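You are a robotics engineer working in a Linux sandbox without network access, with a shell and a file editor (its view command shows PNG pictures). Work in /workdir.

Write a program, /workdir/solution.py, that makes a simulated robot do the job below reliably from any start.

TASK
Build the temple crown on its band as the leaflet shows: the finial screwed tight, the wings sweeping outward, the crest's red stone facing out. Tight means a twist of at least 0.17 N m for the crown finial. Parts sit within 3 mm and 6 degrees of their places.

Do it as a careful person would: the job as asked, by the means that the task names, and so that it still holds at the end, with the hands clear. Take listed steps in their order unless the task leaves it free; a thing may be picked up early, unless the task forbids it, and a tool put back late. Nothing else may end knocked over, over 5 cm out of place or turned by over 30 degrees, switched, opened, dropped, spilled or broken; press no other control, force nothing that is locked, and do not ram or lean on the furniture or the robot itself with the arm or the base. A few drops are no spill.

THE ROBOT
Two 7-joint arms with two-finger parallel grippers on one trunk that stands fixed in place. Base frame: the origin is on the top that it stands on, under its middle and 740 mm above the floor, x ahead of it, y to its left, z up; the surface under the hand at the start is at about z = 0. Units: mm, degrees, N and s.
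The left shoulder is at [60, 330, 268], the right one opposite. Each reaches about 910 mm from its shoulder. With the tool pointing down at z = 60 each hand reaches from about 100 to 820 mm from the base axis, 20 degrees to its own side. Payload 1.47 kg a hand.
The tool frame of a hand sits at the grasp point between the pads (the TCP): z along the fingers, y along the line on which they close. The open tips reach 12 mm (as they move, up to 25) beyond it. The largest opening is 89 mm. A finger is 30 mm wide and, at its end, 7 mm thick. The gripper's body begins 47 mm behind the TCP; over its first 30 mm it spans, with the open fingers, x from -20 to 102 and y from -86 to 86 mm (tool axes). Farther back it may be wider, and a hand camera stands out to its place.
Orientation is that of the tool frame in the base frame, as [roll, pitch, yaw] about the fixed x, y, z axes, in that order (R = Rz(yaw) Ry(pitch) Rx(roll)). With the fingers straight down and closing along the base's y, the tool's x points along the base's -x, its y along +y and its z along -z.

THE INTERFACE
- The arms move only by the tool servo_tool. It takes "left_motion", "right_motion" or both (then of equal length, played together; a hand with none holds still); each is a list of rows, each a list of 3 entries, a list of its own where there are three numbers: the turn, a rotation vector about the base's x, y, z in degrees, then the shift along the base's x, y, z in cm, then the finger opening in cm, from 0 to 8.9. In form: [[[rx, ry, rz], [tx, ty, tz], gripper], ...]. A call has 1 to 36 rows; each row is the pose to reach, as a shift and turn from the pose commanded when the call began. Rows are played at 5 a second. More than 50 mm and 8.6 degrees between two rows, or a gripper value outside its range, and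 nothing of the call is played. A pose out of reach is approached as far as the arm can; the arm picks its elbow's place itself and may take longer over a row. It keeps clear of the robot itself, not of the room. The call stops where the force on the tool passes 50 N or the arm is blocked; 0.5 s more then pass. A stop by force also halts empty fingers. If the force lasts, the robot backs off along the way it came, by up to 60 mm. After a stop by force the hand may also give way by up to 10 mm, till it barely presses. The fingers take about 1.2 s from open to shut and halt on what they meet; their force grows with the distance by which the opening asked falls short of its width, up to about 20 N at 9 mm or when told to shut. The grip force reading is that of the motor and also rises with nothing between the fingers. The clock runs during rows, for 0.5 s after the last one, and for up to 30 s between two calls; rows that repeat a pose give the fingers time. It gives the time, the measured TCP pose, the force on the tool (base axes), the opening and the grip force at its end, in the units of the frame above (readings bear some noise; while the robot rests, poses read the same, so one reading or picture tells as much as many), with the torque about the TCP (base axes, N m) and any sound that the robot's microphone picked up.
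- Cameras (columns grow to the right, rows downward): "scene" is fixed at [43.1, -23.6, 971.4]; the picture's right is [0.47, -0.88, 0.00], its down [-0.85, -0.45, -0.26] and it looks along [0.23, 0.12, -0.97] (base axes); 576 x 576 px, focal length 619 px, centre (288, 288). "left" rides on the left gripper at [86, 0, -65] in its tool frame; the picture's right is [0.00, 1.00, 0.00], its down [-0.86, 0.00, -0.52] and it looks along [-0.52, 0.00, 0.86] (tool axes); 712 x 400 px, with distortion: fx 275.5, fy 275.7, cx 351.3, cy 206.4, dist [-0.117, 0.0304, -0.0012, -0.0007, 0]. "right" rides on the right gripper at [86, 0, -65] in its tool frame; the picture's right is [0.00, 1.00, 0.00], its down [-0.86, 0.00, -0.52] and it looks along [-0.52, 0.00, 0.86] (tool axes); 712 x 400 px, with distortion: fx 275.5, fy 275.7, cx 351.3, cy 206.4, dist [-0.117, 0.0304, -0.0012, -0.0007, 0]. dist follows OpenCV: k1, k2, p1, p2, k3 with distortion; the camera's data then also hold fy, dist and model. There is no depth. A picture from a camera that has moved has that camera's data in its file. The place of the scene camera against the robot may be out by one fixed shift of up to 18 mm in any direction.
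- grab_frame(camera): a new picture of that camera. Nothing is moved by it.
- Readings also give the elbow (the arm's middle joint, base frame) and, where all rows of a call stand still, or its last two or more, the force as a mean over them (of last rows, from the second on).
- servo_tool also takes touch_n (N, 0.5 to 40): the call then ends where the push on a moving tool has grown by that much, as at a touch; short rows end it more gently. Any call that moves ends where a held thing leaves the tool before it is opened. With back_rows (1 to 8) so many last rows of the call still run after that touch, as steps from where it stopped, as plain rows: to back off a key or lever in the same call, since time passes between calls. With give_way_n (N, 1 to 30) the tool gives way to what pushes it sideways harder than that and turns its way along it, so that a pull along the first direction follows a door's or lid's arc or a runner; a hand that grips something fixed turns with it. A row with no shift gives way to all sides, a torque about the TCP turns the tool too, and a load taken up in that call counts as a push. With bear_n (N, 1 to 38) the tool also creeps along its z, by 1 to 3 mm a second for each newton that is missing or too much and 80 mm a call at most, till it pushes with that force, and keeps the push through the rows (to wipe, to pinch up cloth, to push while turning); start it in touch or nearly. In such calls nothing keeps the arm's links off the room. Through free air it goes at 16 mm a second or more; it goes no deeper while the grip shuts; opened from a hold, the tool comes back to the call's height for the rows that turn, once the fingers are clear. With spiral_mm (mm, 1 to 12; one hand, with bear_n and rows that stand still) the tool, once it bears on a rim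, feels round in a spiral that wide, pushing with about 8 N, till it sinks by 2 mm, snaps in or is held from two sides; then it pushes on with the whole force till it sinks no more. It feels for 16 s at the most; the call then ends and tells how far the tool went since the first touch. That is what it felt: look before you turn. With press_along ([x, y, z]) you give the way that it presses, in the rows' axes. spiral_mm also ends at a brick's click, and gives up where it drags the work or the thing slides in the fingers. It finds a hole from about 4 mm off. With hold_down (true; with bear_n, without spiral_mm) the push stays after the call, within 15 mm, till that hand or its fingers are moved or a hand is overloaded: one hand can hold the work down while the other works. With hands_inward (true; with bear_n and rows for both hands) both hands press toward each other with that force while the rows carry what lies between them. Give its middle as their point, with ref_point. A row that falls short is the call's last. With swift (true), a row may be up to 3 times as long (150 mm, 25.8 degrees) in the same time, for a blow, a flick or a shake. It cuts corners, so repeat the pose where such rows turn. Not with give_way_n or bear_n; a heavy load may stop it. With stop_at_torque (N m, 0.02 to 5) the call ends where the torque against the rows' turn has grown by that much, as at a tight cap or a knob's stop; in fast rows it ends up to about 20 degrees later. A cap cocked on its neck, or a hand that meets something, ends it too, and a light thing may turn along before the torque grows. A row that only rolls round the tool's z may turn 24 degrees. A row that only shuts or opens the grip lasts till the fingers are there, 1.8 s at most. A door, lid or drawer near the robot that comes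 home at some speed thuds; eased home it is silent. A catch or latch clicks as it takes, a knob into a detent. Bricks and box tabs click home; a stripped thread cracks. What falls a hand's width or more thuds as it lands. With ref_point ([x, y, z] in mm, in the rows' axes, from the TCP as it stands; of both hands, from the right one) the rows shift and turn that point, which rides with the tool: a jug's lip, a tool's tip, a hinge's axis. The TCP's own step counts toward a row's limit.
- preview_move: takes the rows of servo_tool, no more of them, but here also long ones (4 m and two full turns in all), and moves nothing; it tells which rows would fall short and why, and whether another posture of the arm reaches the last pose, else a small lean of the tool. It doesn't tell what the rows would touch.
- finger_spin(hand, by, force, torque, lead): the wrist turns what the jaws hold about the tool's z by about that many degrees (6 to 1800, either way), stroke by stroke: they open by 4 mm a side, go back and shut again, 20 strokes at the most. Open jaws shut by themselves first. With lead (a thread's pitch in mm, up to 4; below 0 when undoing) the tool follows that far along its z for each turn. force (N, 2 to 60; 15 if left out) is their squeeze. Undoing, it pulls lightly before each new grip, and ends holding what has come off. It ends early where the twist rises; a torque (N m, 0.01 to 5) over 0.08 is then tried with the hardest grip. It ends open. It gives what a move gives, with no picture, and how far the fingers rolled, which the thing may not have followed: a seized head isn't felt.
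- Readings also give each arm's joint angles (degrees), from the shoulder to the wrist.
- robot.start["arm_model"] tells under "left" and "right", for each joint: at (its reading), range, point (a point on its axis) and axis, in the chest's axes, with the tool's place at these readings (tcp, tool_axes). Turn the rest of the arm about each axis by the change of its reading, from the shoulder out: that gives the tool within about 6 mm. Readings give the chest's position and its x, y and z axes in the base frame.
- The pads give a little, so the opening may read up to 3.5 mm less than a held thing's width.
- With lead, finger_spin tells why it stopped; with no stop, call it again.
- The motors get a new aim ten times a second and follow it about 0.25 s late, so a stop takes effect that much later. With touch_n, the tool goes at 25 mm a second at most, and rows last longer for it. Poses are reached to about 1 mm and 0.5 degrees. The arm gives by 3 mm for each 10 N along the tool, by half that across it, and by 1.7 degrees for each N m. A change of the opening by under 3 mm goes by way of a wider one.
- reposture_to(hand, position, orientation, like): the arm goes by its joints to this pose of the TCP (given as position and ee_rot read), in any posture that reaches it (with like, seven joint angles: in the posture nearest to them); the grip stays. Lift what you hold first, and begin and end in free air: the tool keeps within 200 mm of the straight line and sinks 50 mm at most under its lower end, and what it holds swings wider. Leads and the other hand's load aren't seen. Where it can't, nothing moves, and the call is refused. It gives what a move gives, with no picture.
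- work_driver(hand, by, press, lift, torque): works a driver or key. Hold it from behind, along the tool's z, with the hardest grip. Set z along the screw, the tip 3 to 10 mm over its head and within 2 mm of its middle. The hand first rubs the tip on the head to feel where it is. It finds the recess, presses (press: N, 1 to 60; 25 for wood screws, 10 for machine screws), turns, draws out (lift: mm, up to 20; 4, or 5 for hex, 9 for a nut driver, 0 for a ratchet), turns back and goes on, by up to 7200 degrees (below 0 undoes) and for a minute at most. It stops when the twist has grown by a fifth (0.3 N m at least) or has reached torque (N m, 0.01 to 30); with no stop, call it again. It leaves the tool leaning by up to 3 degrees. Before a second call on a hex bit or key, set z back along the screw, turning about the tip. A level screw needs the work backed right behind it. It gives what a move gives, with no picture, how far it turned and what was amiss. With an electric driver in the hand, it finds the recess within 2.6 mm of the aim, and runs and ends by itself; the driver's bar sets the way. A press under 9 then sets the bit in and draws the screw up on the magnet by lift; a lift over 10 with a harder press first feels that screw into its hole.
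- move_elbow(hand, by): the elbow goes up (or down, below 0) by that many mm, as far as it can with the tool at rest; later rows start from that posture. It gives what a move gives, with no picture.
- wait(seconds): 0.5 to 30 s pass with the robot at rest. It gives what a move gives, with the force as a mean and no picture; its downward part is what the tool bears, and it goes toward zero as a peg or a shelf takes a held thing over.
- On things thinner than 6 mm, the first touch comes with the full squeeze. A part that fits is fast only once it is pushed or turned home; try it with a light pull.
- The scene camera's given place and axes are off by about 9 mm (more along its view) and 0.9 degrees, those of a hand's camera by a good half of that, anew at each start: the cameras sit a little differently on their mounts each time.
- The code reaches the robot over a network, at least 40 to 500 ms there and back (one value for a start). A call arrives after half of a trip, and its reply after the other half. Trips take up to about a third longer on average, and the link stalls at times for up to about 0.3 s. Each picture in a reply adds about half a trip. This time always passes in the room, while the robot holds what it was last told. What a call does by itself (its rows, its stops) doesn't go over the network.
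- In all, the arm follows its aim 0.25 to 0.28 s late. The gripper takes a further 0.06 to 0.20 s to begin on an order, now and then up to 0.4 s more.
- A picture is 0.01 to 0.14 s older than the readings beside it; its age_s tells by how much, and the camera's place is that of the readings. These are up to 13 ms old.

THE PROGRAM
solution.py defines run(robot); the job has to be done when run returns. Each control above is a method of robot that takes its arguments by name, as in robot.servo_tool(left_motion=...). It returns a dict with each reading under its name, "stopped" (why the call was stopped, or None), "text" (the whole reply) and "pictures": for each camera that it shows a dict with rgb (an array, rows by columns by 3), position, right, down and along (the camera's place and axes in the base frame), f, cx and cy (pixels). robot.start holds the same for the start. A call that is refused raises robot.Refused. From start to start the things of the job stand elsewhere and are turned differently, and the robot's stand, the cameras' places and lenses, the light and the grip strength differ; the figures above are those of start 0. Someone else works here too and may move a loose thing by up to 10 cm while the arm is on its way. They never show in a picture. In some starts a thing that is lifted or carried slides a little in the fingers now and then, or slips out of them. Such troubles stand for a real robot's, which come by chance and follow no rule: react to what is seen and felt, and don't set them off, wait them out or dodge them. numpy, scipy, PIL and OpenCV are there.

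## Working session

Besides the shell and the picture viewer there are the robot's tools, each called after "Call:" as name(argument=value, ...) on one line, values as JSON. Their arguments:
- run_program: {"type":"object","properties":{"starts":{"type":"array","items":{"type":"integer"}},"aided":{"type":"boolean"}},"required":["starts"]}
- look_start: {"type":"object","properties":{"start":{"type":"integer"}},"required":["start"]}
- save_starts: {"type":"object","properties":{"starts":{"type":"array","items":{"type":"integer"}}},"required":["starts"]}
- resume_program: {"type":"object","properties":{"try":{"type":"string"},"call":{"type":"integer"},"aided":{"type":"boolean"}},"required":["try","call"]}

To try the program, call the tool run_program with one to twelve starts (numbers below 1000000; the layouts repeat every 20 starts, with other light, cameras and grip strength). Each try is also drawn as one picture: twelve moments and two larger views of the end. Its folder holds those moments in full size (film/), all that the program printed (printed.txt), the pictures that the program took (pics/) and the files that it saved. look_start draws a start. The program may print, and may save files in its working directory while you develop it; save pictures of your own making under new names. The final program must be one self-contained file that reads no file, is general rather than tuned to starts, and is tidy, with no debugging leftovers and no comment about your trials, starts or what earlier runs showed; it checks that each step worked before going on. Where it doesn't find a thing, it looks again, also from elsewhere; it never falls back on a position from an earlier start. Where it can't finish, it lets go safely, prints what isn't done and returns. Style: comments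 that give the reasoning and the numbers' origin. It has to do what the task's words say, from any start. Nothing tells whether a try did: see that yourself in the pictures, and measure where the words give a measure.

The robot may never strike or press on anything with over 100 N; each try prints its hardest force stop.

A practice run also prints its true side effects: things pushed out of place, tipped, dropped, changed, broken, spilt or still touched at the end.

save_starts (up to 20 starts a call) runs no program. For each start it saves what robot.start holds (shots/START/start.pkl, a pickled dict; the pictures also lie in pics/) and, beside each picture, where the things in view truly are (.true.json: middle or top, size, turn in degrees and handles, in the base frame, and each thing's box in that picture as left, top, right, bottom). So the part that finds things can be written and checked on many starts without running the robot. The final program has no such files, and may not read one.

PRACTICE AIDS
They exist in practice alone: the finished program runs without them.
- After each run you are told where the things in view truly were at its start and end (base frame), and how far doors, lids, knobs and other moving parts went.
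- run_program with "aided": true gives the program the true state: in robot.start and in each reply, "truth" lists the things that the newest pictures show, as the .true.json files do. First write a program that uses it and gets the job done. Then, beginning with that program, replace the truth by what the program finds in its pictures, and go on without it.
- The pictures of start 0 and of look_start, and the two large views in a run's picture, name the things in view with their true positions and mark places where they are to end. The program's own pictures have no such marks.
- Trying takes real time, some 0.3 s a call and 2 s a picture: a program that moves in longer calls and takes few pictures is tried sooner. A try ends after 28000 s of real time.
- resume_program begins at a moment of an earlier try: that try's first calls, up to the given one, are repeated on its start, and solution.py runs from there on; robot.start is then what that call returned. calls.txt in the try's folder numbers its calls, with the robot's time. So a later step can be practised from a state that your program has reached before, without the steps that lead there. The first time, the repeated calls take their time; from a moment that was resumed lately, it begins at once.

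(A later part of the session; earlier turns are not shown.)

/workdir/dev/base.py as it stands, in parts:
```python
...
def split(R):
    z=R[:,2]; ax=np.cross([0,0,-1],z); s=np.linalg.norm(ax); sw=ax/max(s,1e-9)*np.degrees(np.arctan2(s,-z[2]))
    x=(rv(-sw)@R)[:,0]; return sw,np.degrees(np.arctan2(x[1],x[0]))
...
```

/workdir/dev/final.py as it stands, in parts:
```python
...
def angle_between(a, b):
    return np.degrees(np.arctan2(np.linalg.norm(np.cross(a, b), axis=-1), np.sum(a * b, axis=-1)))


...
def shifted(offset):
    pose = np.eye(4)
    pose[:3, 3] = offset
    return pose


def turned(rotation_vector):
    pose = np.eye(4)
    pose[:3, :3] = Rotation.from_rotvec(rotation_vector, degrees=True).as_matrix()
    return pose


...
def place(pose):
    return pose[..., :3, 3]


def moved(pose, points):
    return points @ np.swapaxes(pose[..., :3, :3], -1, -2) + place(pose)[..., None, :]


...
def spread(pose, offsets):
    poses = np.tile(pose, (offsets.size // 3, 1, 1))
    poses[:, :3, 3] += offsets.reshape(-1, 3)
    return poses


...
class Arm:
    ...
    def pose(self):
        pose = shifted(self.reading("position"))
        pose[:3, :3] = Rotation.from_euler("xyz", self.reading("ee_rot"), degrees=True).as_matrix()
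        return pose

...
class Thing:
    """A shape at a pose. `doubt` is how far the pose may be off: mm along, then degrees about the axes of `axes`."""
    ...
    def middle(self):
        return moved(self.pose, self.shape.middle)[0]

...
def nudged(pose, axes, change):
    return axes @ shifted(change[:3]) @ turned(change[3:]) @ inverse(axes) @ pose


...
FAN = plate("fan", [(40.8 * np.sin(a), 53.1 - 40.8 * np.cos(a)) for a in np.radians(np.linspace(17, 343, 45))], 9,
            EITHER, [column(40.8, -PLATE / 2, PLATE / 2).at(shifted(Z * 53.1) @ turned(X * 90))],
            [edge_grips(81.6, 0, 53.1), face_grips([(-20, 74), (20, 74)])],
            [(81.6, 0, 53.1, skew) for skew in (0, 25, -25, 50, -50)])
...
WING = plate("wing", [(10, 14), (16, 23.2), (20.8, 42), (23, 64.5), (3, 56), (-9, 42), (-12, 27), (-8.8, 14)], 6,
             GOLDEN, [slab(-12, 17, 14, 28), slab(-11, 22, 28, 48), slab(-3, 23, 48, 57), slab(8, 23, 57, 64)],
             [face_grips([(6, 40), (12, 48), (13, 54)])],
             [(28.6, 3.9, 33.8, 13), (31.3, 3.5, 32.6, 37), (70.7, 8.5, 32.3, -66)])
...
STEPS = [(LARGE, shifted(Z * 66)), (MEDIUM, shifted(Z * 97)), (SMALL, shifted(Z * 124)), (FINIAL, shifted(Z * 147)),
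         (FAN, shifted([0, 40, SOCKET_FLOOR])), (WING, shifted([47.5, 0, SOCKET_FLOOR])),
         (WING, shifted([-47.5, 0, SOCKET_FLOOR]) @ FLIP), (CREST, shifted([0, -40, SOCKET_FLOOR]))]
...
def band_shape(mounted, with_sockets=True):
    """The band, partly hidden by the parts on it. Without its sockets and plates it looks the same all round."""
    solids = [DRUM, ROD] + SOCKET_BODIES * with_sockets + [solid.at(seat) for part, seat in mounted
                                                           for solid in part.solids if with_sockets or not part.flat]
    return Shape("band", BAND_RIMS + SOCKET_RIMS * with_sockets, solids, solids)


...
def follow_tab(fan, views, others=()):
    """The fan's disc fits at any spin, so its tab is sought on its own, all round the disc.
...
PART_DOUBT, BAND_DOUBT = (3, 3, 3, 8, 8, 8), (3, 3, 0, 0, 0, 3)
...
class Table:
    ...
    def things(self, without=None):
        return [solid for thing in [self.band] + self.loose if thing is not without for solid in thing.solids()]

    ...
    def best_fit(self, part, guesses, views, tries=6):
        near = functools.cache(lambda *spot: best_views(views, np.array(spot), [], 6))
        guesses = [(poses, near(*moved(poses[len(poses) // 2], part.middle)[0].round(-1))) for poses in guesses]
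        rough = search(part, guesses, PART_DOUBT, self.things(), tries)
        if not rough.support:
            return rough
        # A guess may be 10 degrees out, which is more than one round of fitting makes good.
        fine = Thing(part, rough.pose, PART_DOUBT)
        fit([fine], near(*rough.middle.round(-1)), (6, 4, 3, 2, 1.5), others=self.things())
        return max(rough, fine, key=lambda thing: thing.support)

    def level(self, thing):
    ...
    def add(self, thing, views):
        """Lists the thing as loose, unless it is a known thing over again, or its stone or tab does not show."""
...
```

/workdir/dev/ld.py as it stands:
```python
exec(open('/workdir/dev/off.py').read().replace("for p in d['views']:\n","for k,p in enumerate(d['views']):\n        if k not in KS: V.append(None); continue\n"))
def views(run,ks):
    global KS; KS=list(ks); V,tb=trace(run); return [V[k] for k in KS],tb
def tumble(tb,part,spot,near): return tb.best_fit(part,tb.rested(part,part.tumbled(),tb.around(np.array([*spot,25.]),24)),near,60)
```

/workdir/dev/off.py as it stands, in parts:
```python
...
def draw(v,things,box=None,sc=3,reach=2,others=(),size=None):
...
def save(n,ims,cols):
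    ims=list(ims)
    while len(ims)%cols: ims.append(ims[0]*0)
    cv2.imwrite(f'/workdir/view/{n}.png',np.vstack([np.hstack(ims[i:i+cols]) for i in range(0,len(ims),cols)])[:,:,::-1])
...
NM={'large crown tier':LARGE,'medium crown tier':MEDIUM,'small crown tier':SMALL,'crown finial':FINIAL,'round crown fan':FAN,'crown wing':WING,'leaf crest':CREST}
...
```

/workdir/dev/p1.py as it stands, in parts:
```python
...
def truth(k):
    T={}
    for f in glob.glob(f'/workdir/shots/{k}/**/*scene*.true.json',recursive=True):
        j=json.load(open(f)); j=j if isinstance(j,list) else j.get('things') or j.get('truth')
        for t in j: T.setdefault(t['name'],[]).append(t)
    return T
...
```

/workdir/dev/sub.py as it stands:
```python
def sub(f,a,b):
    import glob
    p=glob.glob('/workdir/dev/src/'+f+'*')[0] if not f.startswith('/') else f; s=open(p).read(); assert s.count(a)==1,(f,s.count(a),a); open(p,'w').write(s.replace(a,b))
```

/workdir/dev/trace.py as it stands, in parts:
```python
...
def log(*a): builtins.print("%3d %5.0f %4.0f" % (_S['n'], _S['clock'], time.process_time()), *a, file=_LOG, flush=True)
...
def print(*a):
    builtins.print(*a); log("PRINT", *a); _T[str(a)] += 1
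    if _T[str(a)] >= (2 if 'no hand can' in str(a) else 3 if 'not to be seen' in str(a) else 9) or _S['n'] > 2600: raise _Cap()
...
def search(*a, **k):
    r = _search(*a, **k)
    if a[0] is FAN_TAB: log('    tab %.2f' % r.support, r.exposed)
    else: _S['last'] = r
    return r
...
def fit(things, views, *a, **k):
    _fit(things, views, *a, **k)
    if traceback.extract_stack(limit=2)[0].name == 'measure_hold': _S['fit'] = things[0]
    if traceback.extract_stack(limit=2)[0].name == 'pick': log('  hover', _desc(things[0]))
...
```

```bash
cd /workdir; for r in runs/02[89]_* runs/032_*; do echo $r $(grep 'PLAN fan' $r/log.txt | tail -1 | awk '{print $6,$8}') $(grep "at seat ('fan" $r/log.txt | tail -1| cut -c26-200); done; grep -A12 'PLAN fan' runs/032_start25/log.txt | cut -c1-250
```

```text
runs/028_start0 left w82 ('fan [279.3 29.3 93.6] tilt 0 yaw 149 sup 0.81 | err [ 0.3 0.3 -0.4] true tilt 0 yaw 149.0', 'off', array([-0. , 0.1, -0.4]))
runs/028_start11 right w82 ('fan [ 207.5 -123.1 93.9] tilt 4 yaw -105 sup 0.82 | err [-0.5 -0.1 -0.1] true tilt 4 yaw -105.0', 'off', array([ 0. , -0.9, 0. ]))
runs/028_start14 right w82 ('fan [373.7 97.7 93.6] tilt 0 yaw 170 sup 0.74 | err [-0.3 -0.3 -0.4] true tilt 0 yaw 171.0', 'off', array([-0. , 0. , -0.3]))
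runs/028_start15 right w4 ('fan [ 164.2 -129. 93.8] tilt 0 yaw -179 sup 0.80 | err [ 0.2 -0. -0.2] true tilt 0 yaw -178.0', 'off', array([-0. , 0. , -0.2]))
runs/029_start1 right w82 ('fan [283.8 -30.2 93.7] tilt 0 yaw -80 sup 0.79 | err [-0.2 -0.2 -0.3] true tilt 0 yaw -80.0', 'off', array([ 0. , -0.8, -0.2]))
runs/029_start16 right w82 ('fan [342.4 -82. 93.6] tilt 1 yaw 81 sup 0.72 | err [ 0.4 0. -0.4] true tilt 0 yaw 80.0', 'off', array([ 0. , -0.1, -0.3]))
runs/029_start4 right w4 ('fan [163.9 -83.6 93.5] tilt 0 yaw 123 sup 0.85 | err [-0.1 -0.6 -0.5] true tilt 0 yaw -57.0', 'off', array([ 0. , 0.4, -0.4]))
runs/029_start5 right w82 ('fan [235.8 -44.3 93.8] tilt 1 yaw 14 sup 0.77 | err [-0.2 -0.3 -0.2] true tilt 0 yaw 14.0', 'off', array([-0.1, -0.4, -0.1]))
runs/032_start22 right w82 ('fan [241.7 -17.7 93.6] tilt 0 yaw -60 sup 0.74 | err [ 0.7 -0.7 -0.4] true tilt 0 yaw -60.0', 'off', array([ 0. , 0.1, -0.4]))
runs/032_start23 left w82 ('fan [369.6 57.2 93.1] tilt 2 yaw -64 sup 0.55 | err [ 0.6 0.2 -0.9] true tilt 5 yaw -63.0', 'off', array([-0. , -0.4, -0.8]))
runs/032_start25 right w82 ('fan [236.2 -46.5 92.5] tilt 2 yaw 14 sup 0.53 | err [-0.8 0.5 -1.5] true tilt 5 yaw 14.0', 'off', array([-0.1, -0.8, -1.4]))
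runs/032_start28 right w82 ('fan [167.5 43.6 93.8] tilt 0 yaw 33 sup 0.80 | err [-0.5 -0.4 -0.2] true tilt 0 yaw 33.0', 'off', array([ 0. , 0.1, -0.1]))
runs/032_start33 right w82
runs/032_start37 right w82 ('fan [ 343.2 -144.3 94.1] tilt 0 yaw 63 sup 0.76 | err [ 0.2 -0.3 0.1] true tilt 0 yaw 63.0', 'off', array([-0. , -0.6, 0.2]))
430   856   72 PLAN fan right 23.0 w82 grip [-0.   1.7 57.7] z [0.0, -0.34, -0.94] x [0.0, 0.94, -0.34] tool [ 356.7 -250.    70.9] heading -0 [ 13.   1.   0. 144.   5.  56.   9.]
434   865   72   hover fan [ 354.7 -249.9   60.2] tilt 0 yaw -90 sup 0.76 | err [-0.3  0.1  0.2] true tilt 0 yaw -90.0
445   882   73   picked w 81.5 23.4 view 50
447   886   73     route 2 left [229.2 770.4 290.3] [379.3  56.1 322.6] [-52.  -2. -17. 108.  -0.  73. -38.] [ 20. -13.  -2. 125.  45.  78.  72.]
451   893   73     route 2 left [379.5  56.9 322.6] [314.8  26.  313. ] [ 20. -14.  -2. 125.  46.  78.  72.] [ 52. -41. -10. 154.  35.  35. 119.]
457   901   73     route 2 left [314.5  26.  312.9] [229.9 769.9 290. ] [ 49. -41.  -8. 154.  37.  36. 117.] [-69.  -1.   0. 108.  -0.  73. -39.]
459   907   74     tab 0.75 68
459   907   74   held views [51, 52, 53] w 81.5 kept sup 0.69 foot moved [ 0.1  0.4 -0.2] turn [-0.4  0.5  0.3] fan [329.5 -59.9 277.1] tilt 1 yaw -180 sup 0.69 | err [0.5 0.1 0.1] true tilt 0 yaw -180.0
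463   915   75   refit True [54] band [246.  -82.8  85. ] tilt 0 yaw 14 sup 0.82 | err [-0.   0.2 -0. ] true tilt 0 yaw 14.0
470   924   75     servo_tool right {'touch_n': 7} [236.2 -42.9 105.3] w 81.5 F [0.3, 0.1, -0.7] | stopped in row 3 (right hand): the force on the tool changed by as much as was asked; the commanded pose now lies on the row's line, as far along as th
470   924   75   inserted off [ 0.5 -0.6  0.7] F [ 0.3  0.1 -0.7] [ 63.  -2.   2. 140. -14.  59. -29.]
487   948   75   refit True [55, 56, 57] band [246.  -82.8  85. ] tilt 0 yaw 14 sup 0.82 | err [-0.   0.2 -0. ] true tilt 0 yaw 14.0
487   948   76     tab 0.19 69
```

```bash
cd /workdir; V='xxxx' W=230 dev/lg 032_start33 | grep -v 'PRINT\|find_parts\|at seat None\|route 2\|no view\|picked\|touch_n\|refit True' | awk '/PLAN fan/{f=1} f' | head -40
```

```text
497   946   83 PLAN fan right 22.7 w82 grip [ 0.  -1.7 57.7] z [-0.0, 0.34, -0.94] x [0.0, -0.94, -0.34] tool [ 356.6 -199.9   70.8] heading -1 [ 20.   3.   0. 140.   7.  56.  16.]
501   954   83   hover fan [ 355.  -200.5   60. ] tilt 1 yaw 90 sup 0.75 | err [ 0.  -0.5  0. ] true tilt 0 yaw -90.0
518   979   83     reposture_to right {} [329.4 -61.5 286.5] w 0.0 F [-0.1, 0.0, -0.2] | heard: thud / stopped (right hand): the held thing left the tool; the commanded pose is now the measured one
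518   979   83 TROUBLE in travel the right arm was stopped on its way: stopped (right hand): the held thing left the tool; the commanded pose is now the measured one
578  1079   94   changed spots [[377.0, -246.0], [243.0, 61.0], [452.0, 308.0], [297.0, -71.0]]
579  1079   94   changed spots [[345.0, -183.0], [437.0, 198.0], [209.0, -124.0], [417.0, -47.0]]
598  1105  100   tumbled [74, 75, 76, 77] fan [ 352.1 -249.8   24.8] tilt 89 yaw -3 sup 0.17 | err [  95.1 -104.8  -21.2] true tilt 127 yaw 87.0
598  1105  116   tumbled [74, 75, 76, 77] wing [ 356.6 -222.2   31.9] tilt 97 yaw -166 sup 0.23 | err [ 81.6  32.8 -14.1] true tilt 0 yaw -90.0
621  1159  122   tumbled [78, 79, 80, 81] fan [224.8  45.9  53.5] tilt 88 yaw 5 sup 0.21 | err [-32.2 190.9   7.5] true tilt 127 yaw 87.0
621  1159  137   tumbled [78, 79, 80, 81] wing [230.9  39.6  28.6] tilt 94 yaw -100 sup 0.17 | err [-47.1 198.6 -17.4] true tilt 12 yaw -91.0
641  1207  142   tumbled [82, 83, 84, 85] fan [467.  284.1  47.4] tilt 93 yaw 169 sup 0.26 | err [210.  429.1   1.4] true tilt 127 yaw 87.0
641  1207  157   tumbled [82, 83, 84, 85] wing [472.1 285.5  16.1] tilt 76 yaw 27 sup 0.33 | err [194.1 444.5 -29.9] true tilt 12 yaw -91.0
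663  1259  163   tumbled [86, 87, 88, 89] fan [273.2 -60.9  58.4] tilt 161 yaw -118 sup 0.20 | err [16.2 84.1 12.4] true tilt 127 yaw 87.0
663  1259  181   tumbled [86, 87, 88, 89] wing [273.1 -49.7  32.6] tilt 128 yaw 45 sup 0.11 | err [ -4.9 109.3 -13.4] true tilt 12 yaw -91.0
683  1310  186   tumbled [90, 91, 92, 93] fan [ 256.2 -142.8   38.7] tilt 84 yaw -13 sup 0.40 | err [-0.8  2.2 -7.3] true tilt 127 yaw 87.0
683  1310  201   tumbled [90, 91, 92, 93] wing [ 278.2 -159.8   45.4] tilt 11 yaw -92 sup 0.50 | err [ 0.2 -0.8 -0.6] true tilt 12 yaw -91.0
703  1358  206   tumbled [94, 95, 96, 97] fan [ 292.9 -249.2   70.5] tilt 17 yaw 79 sup 0.21 | err [  35.9 -104.2   24.5] true tilt 127 yaw 87.0
723  1390  212   tumbled [98, 99, 100, 101] fan [ 333.6 -205.8   56.4] tilt 20 yaw -87 sup 0.21 | err [ 76.6 -60.8  10.4] true tilt 127 yaw 87.0
745  1426  217   tumbled [102, 103, 104, 105] fan [444.5 221.7  45.9] tilt 90 yaw 0 sup 0.26 | err [187.5 366.7  -0.1] true tilt 127 yaw 87.0
767  1464  223   tumbled [106, 107, 108, 109] fan [ 185.6 -141.4   44.7] tilt 34 yaw 77 sup 0.22 | err [-71.4   3.6  -1.3] true tilt 127 yaw 87.0
787  1497  228   tumbled [110, 111, 112, 113] fan [442.2 -24.4  53.7] tilt 35 yaw -91 sup 0.26 | err [185.2 120.6   7.7] true tilt 127 yaw 87.0
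809  1532  234   tumbled [114, 115, 116, 117] fan [269.7 325.   61. ] tilt 1 yaw 170 sup 0.24 | err [ 12.7 470.   15. ] true tilt 127 yaw 87.0
809  1532  234   found wing [ 274.9 -255.2   45.6] tilt 0 yaw -90 sup 0.73 | err [-0.1 -0.2 -0.4] true tilt 0 yaw -90.0
809  1532  234   found crest [ 194.9 -199.7   46.8] tilt 0 yaw -90 sup 0.67 | err [-0.1  0.3 -1.2] true tilt 0 yaw -90.0
809  1532  234   found wing [ 278.2 -159.8   45.4] tilt 11 yaw -92 sup 0.50 | err [ 0.2 -0.8 -0.6] true tilt 12 yaw -91.0
811  1541  234 TROUBLE in step the fan is not to be seen
871  1638  245   changed spots [[384.0, -238.0], [469.0, 250.0], [515.0, 37.0]]
872  1638  245   changed spots [[350.0, -191.0], [448.0, 205.0], [416.0, -44.0], [210.0, -126.0]]
891  1665  251   tumbled [129, 130, 131, 132] fan [ 375.5 -213.9   60.6] tilt 36 yaw 101 sup 0.16 | err [118.5 -68.9  14.6] true tilt 127 yaw 87.0
891  1665  266   tumbled [129, 130, 131, 132] wing [ 358.9 -215.9   28.8] tilt 84 yaw 132 sup 0.29 | err [ 83.9  39.1 -17.2] true tilt 0 yaw -90.0
912  1716  272   tumbled [133, 134, 135, 136] fan [455.7 241.   54.4] tilt 101 yaw 149 sup 0.30 | err [198.7 386.    8.4] true tilt 127 yaw 87.0
912  1716  287   tumbled [133, 134, 135, 136] wing [473.3 265.6  16.2] tilt 74 yaw -33 sup 0.39 | err [195.3 424.6 -29.8] true tilt 12 yaw -91.0
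932  1766  293   tumbled [137, 138, 139, 140] fan [496.7  52.2  40.1] tilt 93 yaw -162 sup 0.30 | err [239.7 197.2  -5.9] true tilt 127 yaw 87.0
932  1766  309   tumbled [137, 138, 139, 140] wing [524.3  32.3  33. ] tilt 125 yaw 105 sup 0.30 | err [246.3 191.3 -13. ] true tilt 12 yaw -91.0
954  1820  314   tumbled [141, 142, 143, 144] fan [ 250.9 -280.3   51.4] tilt 143 yaw -5 sup 0.22 | err [  -6.1 -135.3    5.4] true tilt 127 yaw 87.0
954  1820  332   tumbled [141, 142, 143, 144] wing [ 269.5 -268.6   29.5] tilt 85 yaw 59 sup 0.23 | err [ -5.5 -13.6 -16.5] true tilt 0 yaw -90.0
974  1872  339   tumbled [145, 146, 147, 148] fan [ 256.5 -142.3   37.5] tilt 86 yaw -14 sup 0.34 | err [-0.5  2.7 -8.5] true tilt 127 yaw 87.0
974  1872  354   tumbled [145, 146, 147, 148] wing [ 277.9 -160.3   45.2] tilt 10 yaw -92 sup 0.48 | err [-0.1 -1.3 -0.8] true tilt 12 yaw -91.0
994  1922  360   tumbled [149, 150, 151, 152] fan [ 334.  -203.5   57.9] tilt 17 yaw -90 sup 0.19 | err [ 77.  -58.5  11.9] true tilt 127 yaw 87.0
994  1922  378   tumbled [149, 150, 151, 152] wing [ 351.5 -212.7   40. ] tilt 75 yaw 150 sup 0.29 | err [76.5 42.3 -6. ] true tilt 0 yaw -90.0
```

```bash
cd /workdir; grep -n 'TROUBLE\|PLAN' runs/029_start1/log.txt | cut -c1-100; cat > dev/c3.py <<'E'
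exec(open('/workdir/dev/ld.py').read())
V,tb=views('032_start33',[90,91,92,93,145,146,147,148]); tr=V[0].truth['round crown fan'][0]; print(tr)
save('c1',[draw(v,[],(np.array(tr['centre']),80),size=400) for v in V],4)
E
python3 dev/c3.py; sed -n 462,475p runs/032_start25/calls.txt | cut -c1-200
```

```text
18: 99   178   64 PLAN large tier left 18.3 w58 grip [ 3.   0.  28.3] z [-0.64, -0.0, -0.77] x [0.77
32:155   267   67 PLAN medium tier left 22.7 w46 grip [ 0.   0.  25.7] z [0.0, -0.0, -1.0] x [1.0, 0
45:222   366   71 PLAN small tier right 20.0 w33 grip [ 1.4  0.  31.2] z [-0.5, -0.0, -0.87] x [0.87
50:242   393   71 TROUBLE in travel the right arm was stopped on its way: stopped in row 2 (right ha
66:303   493   81 PLAN small tier right 20.0 w33 grip [ 1.4  0.  31.2] z [-0.5, -0.0, -0.87] x [0.87
79:363   581   84 PLAN finial left 22.7 w24 grip [-4.3  0.  30.4] z [-0.26, -0.0, -0.97] x [0.97, 0.
99:460   887   89 PLAN fan right 22.9 w82 grip [-0.   1.7 57.7] z [0.0, -0.34, -0.94] x [0.0, 0.94, 
114:522   976   95 PLAN wing right 19.2 w4 grip [15.4 -0.  51.1] z [-0.64, 0.0, -0.77] x [-0.77, 0.0
126:579  1064   98 PLAN wing right 19.3 w4 grip [15.4  0.  51.1] z [-0.64, -0.0, -0.77] x [0.77, 0.0
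139:638  1153  101 PLAN crest right 17.6 w4 grip [-16.4  -0.   64.1] z [0.64, 0.0, -0.77] x [-0.77, 
{'name': 'round crown fan', 'centre': [257.0, -145.0, 46.0], 'size': [82.0, 4.0, 94.0], 'yaw': 87.0, 'tilt': 127, 'foot_top_z': [1.0, 90.0]}
462 914.8 s servo_tool
463 915.1 s grab_frame
464 917.0 s servo_tool
465 918.0 s servo_tool
466 919.0 s servo_tool
467 920.0 s servo_tool
468 921.0 s servo_tool
469 923.0 s servo_tool
470 924.5 s servo_tool
471 925.9 s servo_tool
472 927.9 s servo_tool
473 929.5 s servo_tool
474 933.0 s reposture_to
475 934.0 s servo_tool
```

View /workdir/view/c1.png

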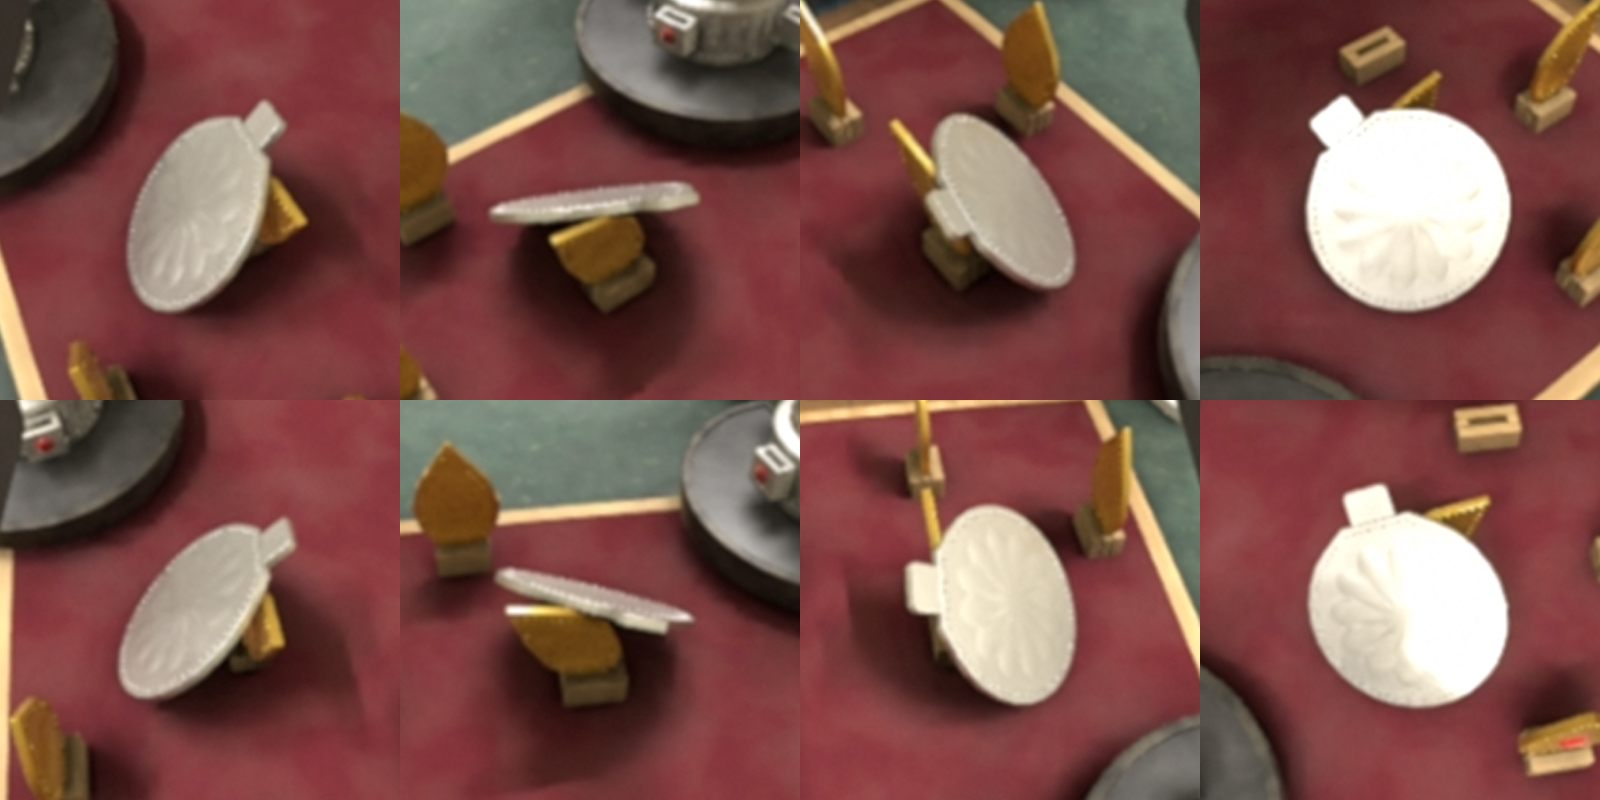

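```bash
cd /workdir; cat > dev/c3.py <<'E'
exec(open('/workdir/dev/ld.py').read())
V,tb=views('032_start33',[90,91,92,93,145,146,147,148]); tr=V[0].truth['round crown fan'][0]; print(tr)
tb.mounted=STEPS[:4]; tb.band.shape=band_shape(tb.mounted)
tb.holders=[(WING,shifted([275,-155,14])@turned(Z*-90))]
ims=[]
for vs in (V[:4],V[4:]):
    t=tumble(tb,FAN,(275,-155),vs); print(t.support,t.middle,angle_between(t.pose[:3,2],Z),t.pose[:3,1]); ims+=[draw(v,[t],(np.array(tr['centre']),70),size=400) for v in vs]
    print(follow_tab(t,vs,tb.things())); t=Thing(FAN,t.pose,PART_DOUBT); fit([t],vs,(6,4,3,2,1.5),others=tb.things());print(t.support,t.middle,angle_between(t.pose[:3,2],Z),t.pose[:3,1])
save('c1',ims,4)
E
python3 dev/c3.py
```

```text
{'name': 'round crown fan', 'centre': [257.0, -145.0, 46.0], 'size': [82.0, 4.0, 94.0], 'yaw': 87.0, 'tilt': 127, 'foot_top_z': [1.0, 90.0]}
0.3959372576970101 [ 256.2  -142.74   38.61] 83.95405494143357 [-0.56  0.26  0.78]
False
0.39586726011754597 [ 256.11 -142.39   38.73] 81.74240292160184 [-0.55  0.29  0.78]
0.35662114448128057 [ 259.42 -148.93   42.73] 128.19998304398217 [-0.58  0.23  0.78]
False
0.3818108698085852 [ 258.62 -148.61   43.61] 129.46963357080983 [-0.59  0.25  0.77]
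```

View /workdir/view/c1.png

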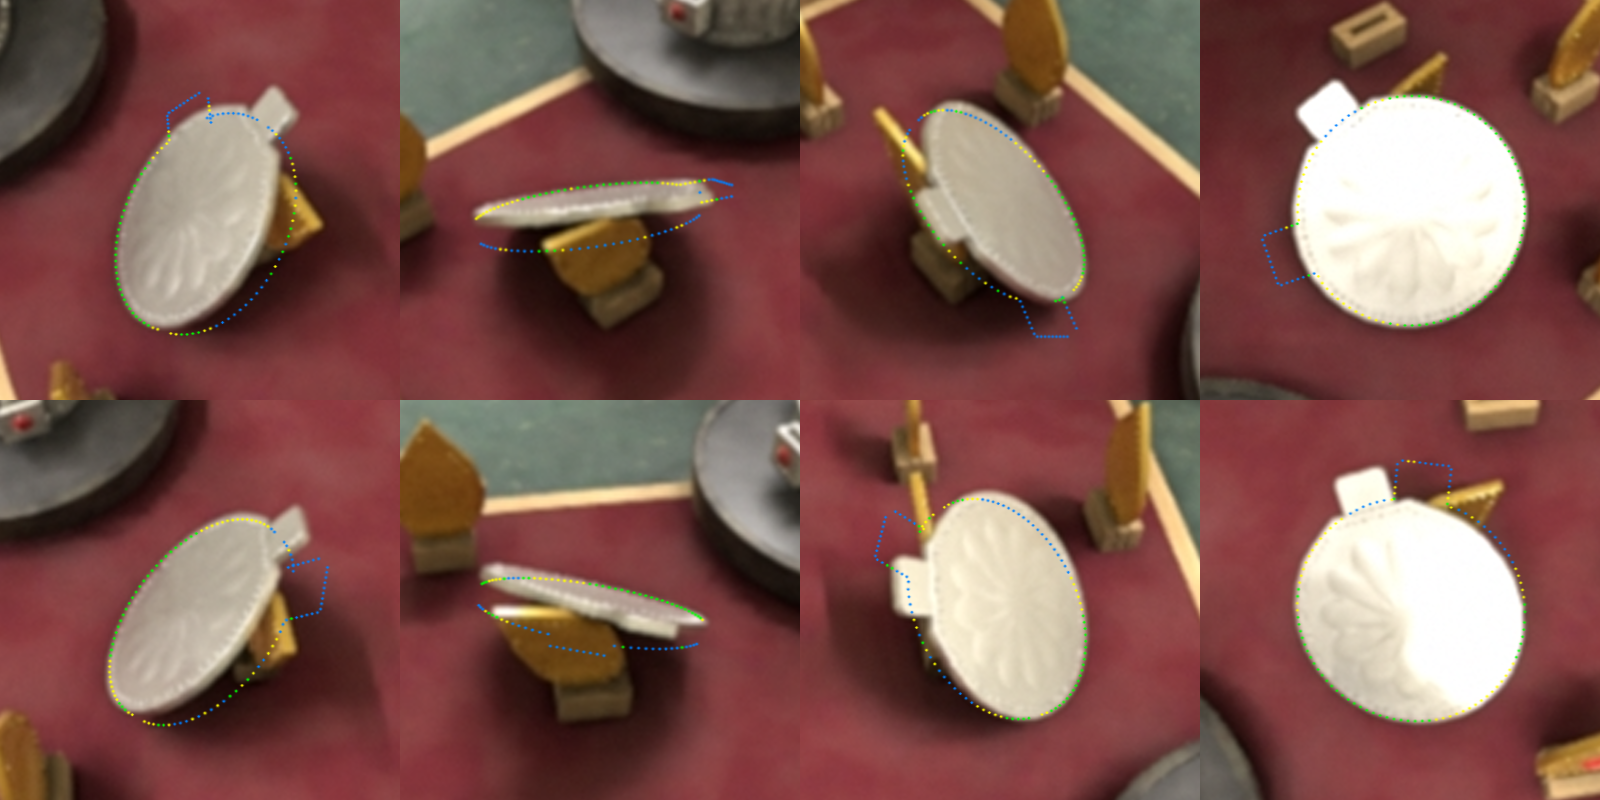

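```bash
cd /workdir; cat > /tmp/ed.py <<'E'
exec(open('/workdir/dev/sub.py').read())
sub('70','''        # A guess may be 10 degrees out, which is more than one round of fitting makes good.
        fine = Thing(part, rough.pose, PART_DOUBT)
        fit([fine], near(*rough.middle.round(-1)), (6, 4, 3, 2, 1.5), others=self.things())
        return max(rough, fine, key=lambda thing: thing.support)
''','''        # A guess may be 10 degrees out and at the wrong height, which is more than a fit makes good.
        views, shifts = near(*rough.middle.round(-1)), np.array(list(itertools.product(range(-6, 7, 2), repeat=3)))
        guesses = [(spread(nudged(rough.pose, shifted(rough.middle), np.r_[0, 0, 0, turn]), shifts), views)
                   for turn in itertools.product((0, 8, -8), repeat=3)]
        best = max(rough, search(part, guesses, PART_DOUBT, self.things()), key=lambda thing: thing.support)
        if part is FAN:
            follow_tab(best, views, self.things())
        fine = Thing(part, best.pose, PART_DOUBT)
        fit([fine], views, (6, 4, 3, 2, 1.5), others=self.things())
        return max(best, fine, key=lambda thing: thing.support)
''')
E
python3 /tmp/ed.py; cat > dev/c4.py <<'E'
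exec(open('/workdir/dev/ld.py').read())
import re
PN={p.name:(n,p) for n,p in NM.items()}; cases=[]
for f in sorted(glob.glob('/workdir/runs/02[89]_*/log.txt')+glob.glob('/workdir/runs/03*/log.txt')):
    for l in open(f):
        m=re.search(r'tumbled (\[[\d, ]*\]) ([a-z ]+) \[([^\]]*)\].*sup ([\d.]+) \| err \[([^\]]*)\]',l)
        if m: cases.append((f.split('/')[-2],eval(m[1]),m[2],np.array(m[3].split(),float),float(m[4]),np.linalg.norm(np.array(m[5].split(),float))))
sel=[c for c in cases if c[5]<25 or c[4]>0.33]; print(len(cases),len(sel))
seen=set(); sel2=[]
for c in sel:
    key=(c[0],c[2],tuple((c[3]/30).round()),c[4]>.5)
    if key not in seen: seen.add(key); sel2.append(c)
for run,ks,name,pos,sup,err in sel2[int(sys.argv[1])::2]:
    V,tb=views(run,ks); n,part=PN[name]; T=V[-1].truth; b=place(tb.band.pose)
    k=0
    for p,seat in STEPS:
        if any(np.linalg.norm(np.array(q['centre'])-moved(tb.band.pose@seat,p.middle)[0])<6 for q in T[PN[p.name][0]]): k+=1
        else: break
    tb.mounted=STEPS[:k]; tb.band.shape=band_shape(tb.mounted)
    tb.holders=[(WING,shifted(place(tb.board.pose)+[x,y,14])@turned(Z*-90)) for x,y in ((35,-200),(-125,-200),(-45,-155),(-45,-255))]
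    t0=time.time(); t=tumble(tb,part,pos[:2],V); q=min(T[n],key=lambda q:np.linalg.norm(q['centre']-t.middle))
    print(run,ks[0],name,'old %.2f %.0f new %.2f %.1f'%(sup,err,t.support,np.linalg.norm(q['centre']-t.middle)),'tilt %.0f/%s'%(angle_between(t.pose[:3,2],Z),q.get('tilt',0)),flush=True)
E
(timeout 570 python3 dev/c4.py 0 > /tmp/m0.txt 2>&1 & timeout 570 python3 dev/c4.py 1 > /tmp/m1.txt 2>&1; wait); cat /tmp/m0.txt /tmp/m1.txt | sort
```

```text
028_start0 46 small tier old 0.64 1 new 0.64 0.8 tilt 118/114
028_start11 129 wing old 0.61 1 new 0.67 1.3 tilt 89/90
028_start11 157 wing old 0.75 1 new 0.74 1.6 tilt 88/90
028_start15 83 wing old 0.86 1 new 0.86 1.2 tilt 100/101
029_start5 111 crest old 0.63 1 new 0.64 0.7 tilt 93/90
029_start5 129 crest old 0.76 1 new 0.76 1.0 tilt 88/90
029_start5 149 crest old 0.32 9 new 0.68 1.0 tilt 89/90
029_start5 169 crest old 0.37 211 new 0.44 227.2 tilt 35/90
029_start5 191 crest old 0.29 18 new 0.65 0.9 tilt 93/90
030_start16 113 small tier old 0.55 1 new 0.56 0.6 tilt 116/114
030_start16 160 wing old 0.71 1 new 0.67 1.4 tilt 90/90
030_start16 176 crest old 0.38 10 new 0.67 1.4 tilt 91/90
030_start16 176 finial old 0.36 11 new 0.54 0.6 tilt 101/101
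030_start16 176 wing old 0.35 79 new 0.41 84.4 tilt 91/90
030_start16 203 finial old 0.59 158 new 0.18 177.7 tilt 60/101
030_start16 30 wing old 0.77 1 new 0.77 1.0 tilt 89/90
030_start16 45 wing old 0.71 1 new 0.71 0.9 tilt 90/90
030_start16 61 crest old 0.67 2 new 0.67 1.6 tilt 88/90
030_start16 61 wing old 0.40 85 new 0.40 85.3 tilt 89/90
030_start16 67 wing old 0.25 10 new 0.77 1.0 tilt 0/0
030_start16 90 wing old 0.41 100 new 0.52 128.0 tilt 77/0
030_start16 93 wing old 0.25 13 new 0.78 0.7 tilt 0/0
031_start16 19 wing old 0.69 1 new 0.69 0.9 tilt 92/90
031_start16 23 wing old 0.68 1 new 0.68 1.0 tilt 91/90
031_start16 28 crest old 0.64 1 new 0.65 1.3 tilt 88/90
031_start16 32 crest old 0.69 2 new 0.69 1.6 tilt 89/90
031_start16 37 small tier old 0.81 1 new 0.81 0.5 tilt 1/0
031_start16 41 small tier old 0.83 0 new 0.83 0.2 tilt 1/0
031_start16 46 finial old 0.67 1 new 0.67 0.8 tilt 0/0
031_start16 50 finial old 0.66 1 new 0.67 0.9 tilt 0/0
032_start33 133 wing old 0.39 468 new 0.39 470.8 tilt 85/12
032_start33 141 wing old 0.23 22 new 0.75 1.0 tilt 0/0
032_start33 153 wing old 0.36 392 new 0.40 396.7 tilt 73/12
032_start33 161 fan old 0.22 23 new 0.80 0.5 tilt 127/127
032_start33 165 wing old 0.44 479 new 0.50 476.3 tilt 82/12
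032_start33 184 wing old 0.42 335 new 0.42 335.2 tilt 74/12
032_start33 188 wing old 0.35 440 new 0.38 434.5 tilt 84/12
032_start33 192 wing old 0.29 14 new 0.82 0.2 tilt 1/0
032_start33 216 wing old 0.52 1 new 0.52 0.9 tilt 11/12
032_start33 90 fan old 0.40 8 new 0.78 0.2 tilt 127/127
032_start33 90 wing old 0.50 1 new 0.51 1.1 tilt 11/12
135 62
135 62
```

```bash
cd /workdir; sed -i "s/'tilt %.0f\/%s'%(angle_between(t.pose\[:3,2\],Z),q.get('tilt',0)),/&t.middle.round(),'normal %.0f'%angle_between(t.pose[:3,1],Z),'pen %.1f'%clearance(t.edge_points()[None],tb.floors())[0],t.exposed,/; s/in sel2\[int/in [c for c in sel2 if c[5]>25 or 0.3<c[4]<0.62][int/" dev/c4.py; (timeout 570 python3 dev/c4.py 0 > /tmp/m0.txt 2>&1 & timeout 570 python3 dev/c4.py 1 > /tmp/m1.txt 2>&1; wait); cat /tmp/m0.txt /tmp/m1.txt | sort
```

```text
028_start11 129 wing old 0.61 1 new 0.67 1.3 tilt 89/90 [ 296. -128.   14.] normal 3 pen -0.6 272
029_start5 149 crest old 0.32 9 new 0.68 1.0 tilt 89/90 [343. -98.  14.] normal 3 pen -0.7 286
029_start5 169 crest old 0.37 211 new 0.44 227.2 tilt 35/90 [ 172. -250.   22.] normal 55 pen -6.9 202
030_start16 113 small tier old 0.55 1 new 0.56 0.6 tilt 116/114 [354.  25.  28.] normal 89 pen 0.1 316
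030_start16 176 crest old 0.38 10 new 0.67 1.4 tilt 91/90 [320.  -1.  15.] normal 2 pen 0.4 328
030_start16 176 finial old 0.36 11 new 0.54 0.6 tilt 101/101 [320.  -4.  26.] normal 84 pen 3.5 374
030_start16 176 wing old 0.35 79 new 0.41 84.4 tilt 91/90 [320.   2.  15.] normal 1 pen 0.4 320
030_start16 203 finial old 0.59 158 new 0.18 177.7 tilt 60/101 [157. -74.  20.] normal 96 pen -1.4 374
030_start16 61 wing old 0.40 85 new 0.40 85.3 tilt 89/90 [322.  -1.  15.] normal 179 pen 0.4 320
030_start16 90 wing old 0.41 100 new 0.52 128.0 tilt 77/0 [ 168. -269.   16.] normal 43 pen -4.4 231
032_start33 133 wing old 0.39 468 new 0.39 470.8 tilt 85/12 [470. 270.  22.] normal 58 pen -3.3 303
032_start33 153 wing old 0.36 392 new 0.40 396.7 tilt 73/12 [473. 185.  13.] normal 61 pen -7.0 301
032_start33 165 wing old 0.44 479 new 0.50 476.3 tilt 82/12 [275. 317.  23.] normal 67 pen -2.6 301
032_start33 184 wing old 0.42 335 new 0.42 335.2 tilt 74/12 [474. 111.  16.] normal 57 pen -5.0 301
032_start33 188 wing old 0.35 440 new 0.38 434.5 tilt 84/12 [470. 230.  22.] normal 122 pen -2.9 310
032_start33 216 wing old 0.52 1 new 0.52 0.9 tilt 11/12 [ 278. -160.   45.] normal 97 pen 1.8 215
032_start33 90 fan old 0.40 8 new 0.78 0.2 tilt 127/127 [ 257. -145.   46.] normal 45 pen -0.1 434
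032_start33 90 wing old 0.50 1 new 0.51 1.1 tilt 11/12 [ 278. -160.   45.] normal 97 pen 1.9 222
135 62
135 62
```

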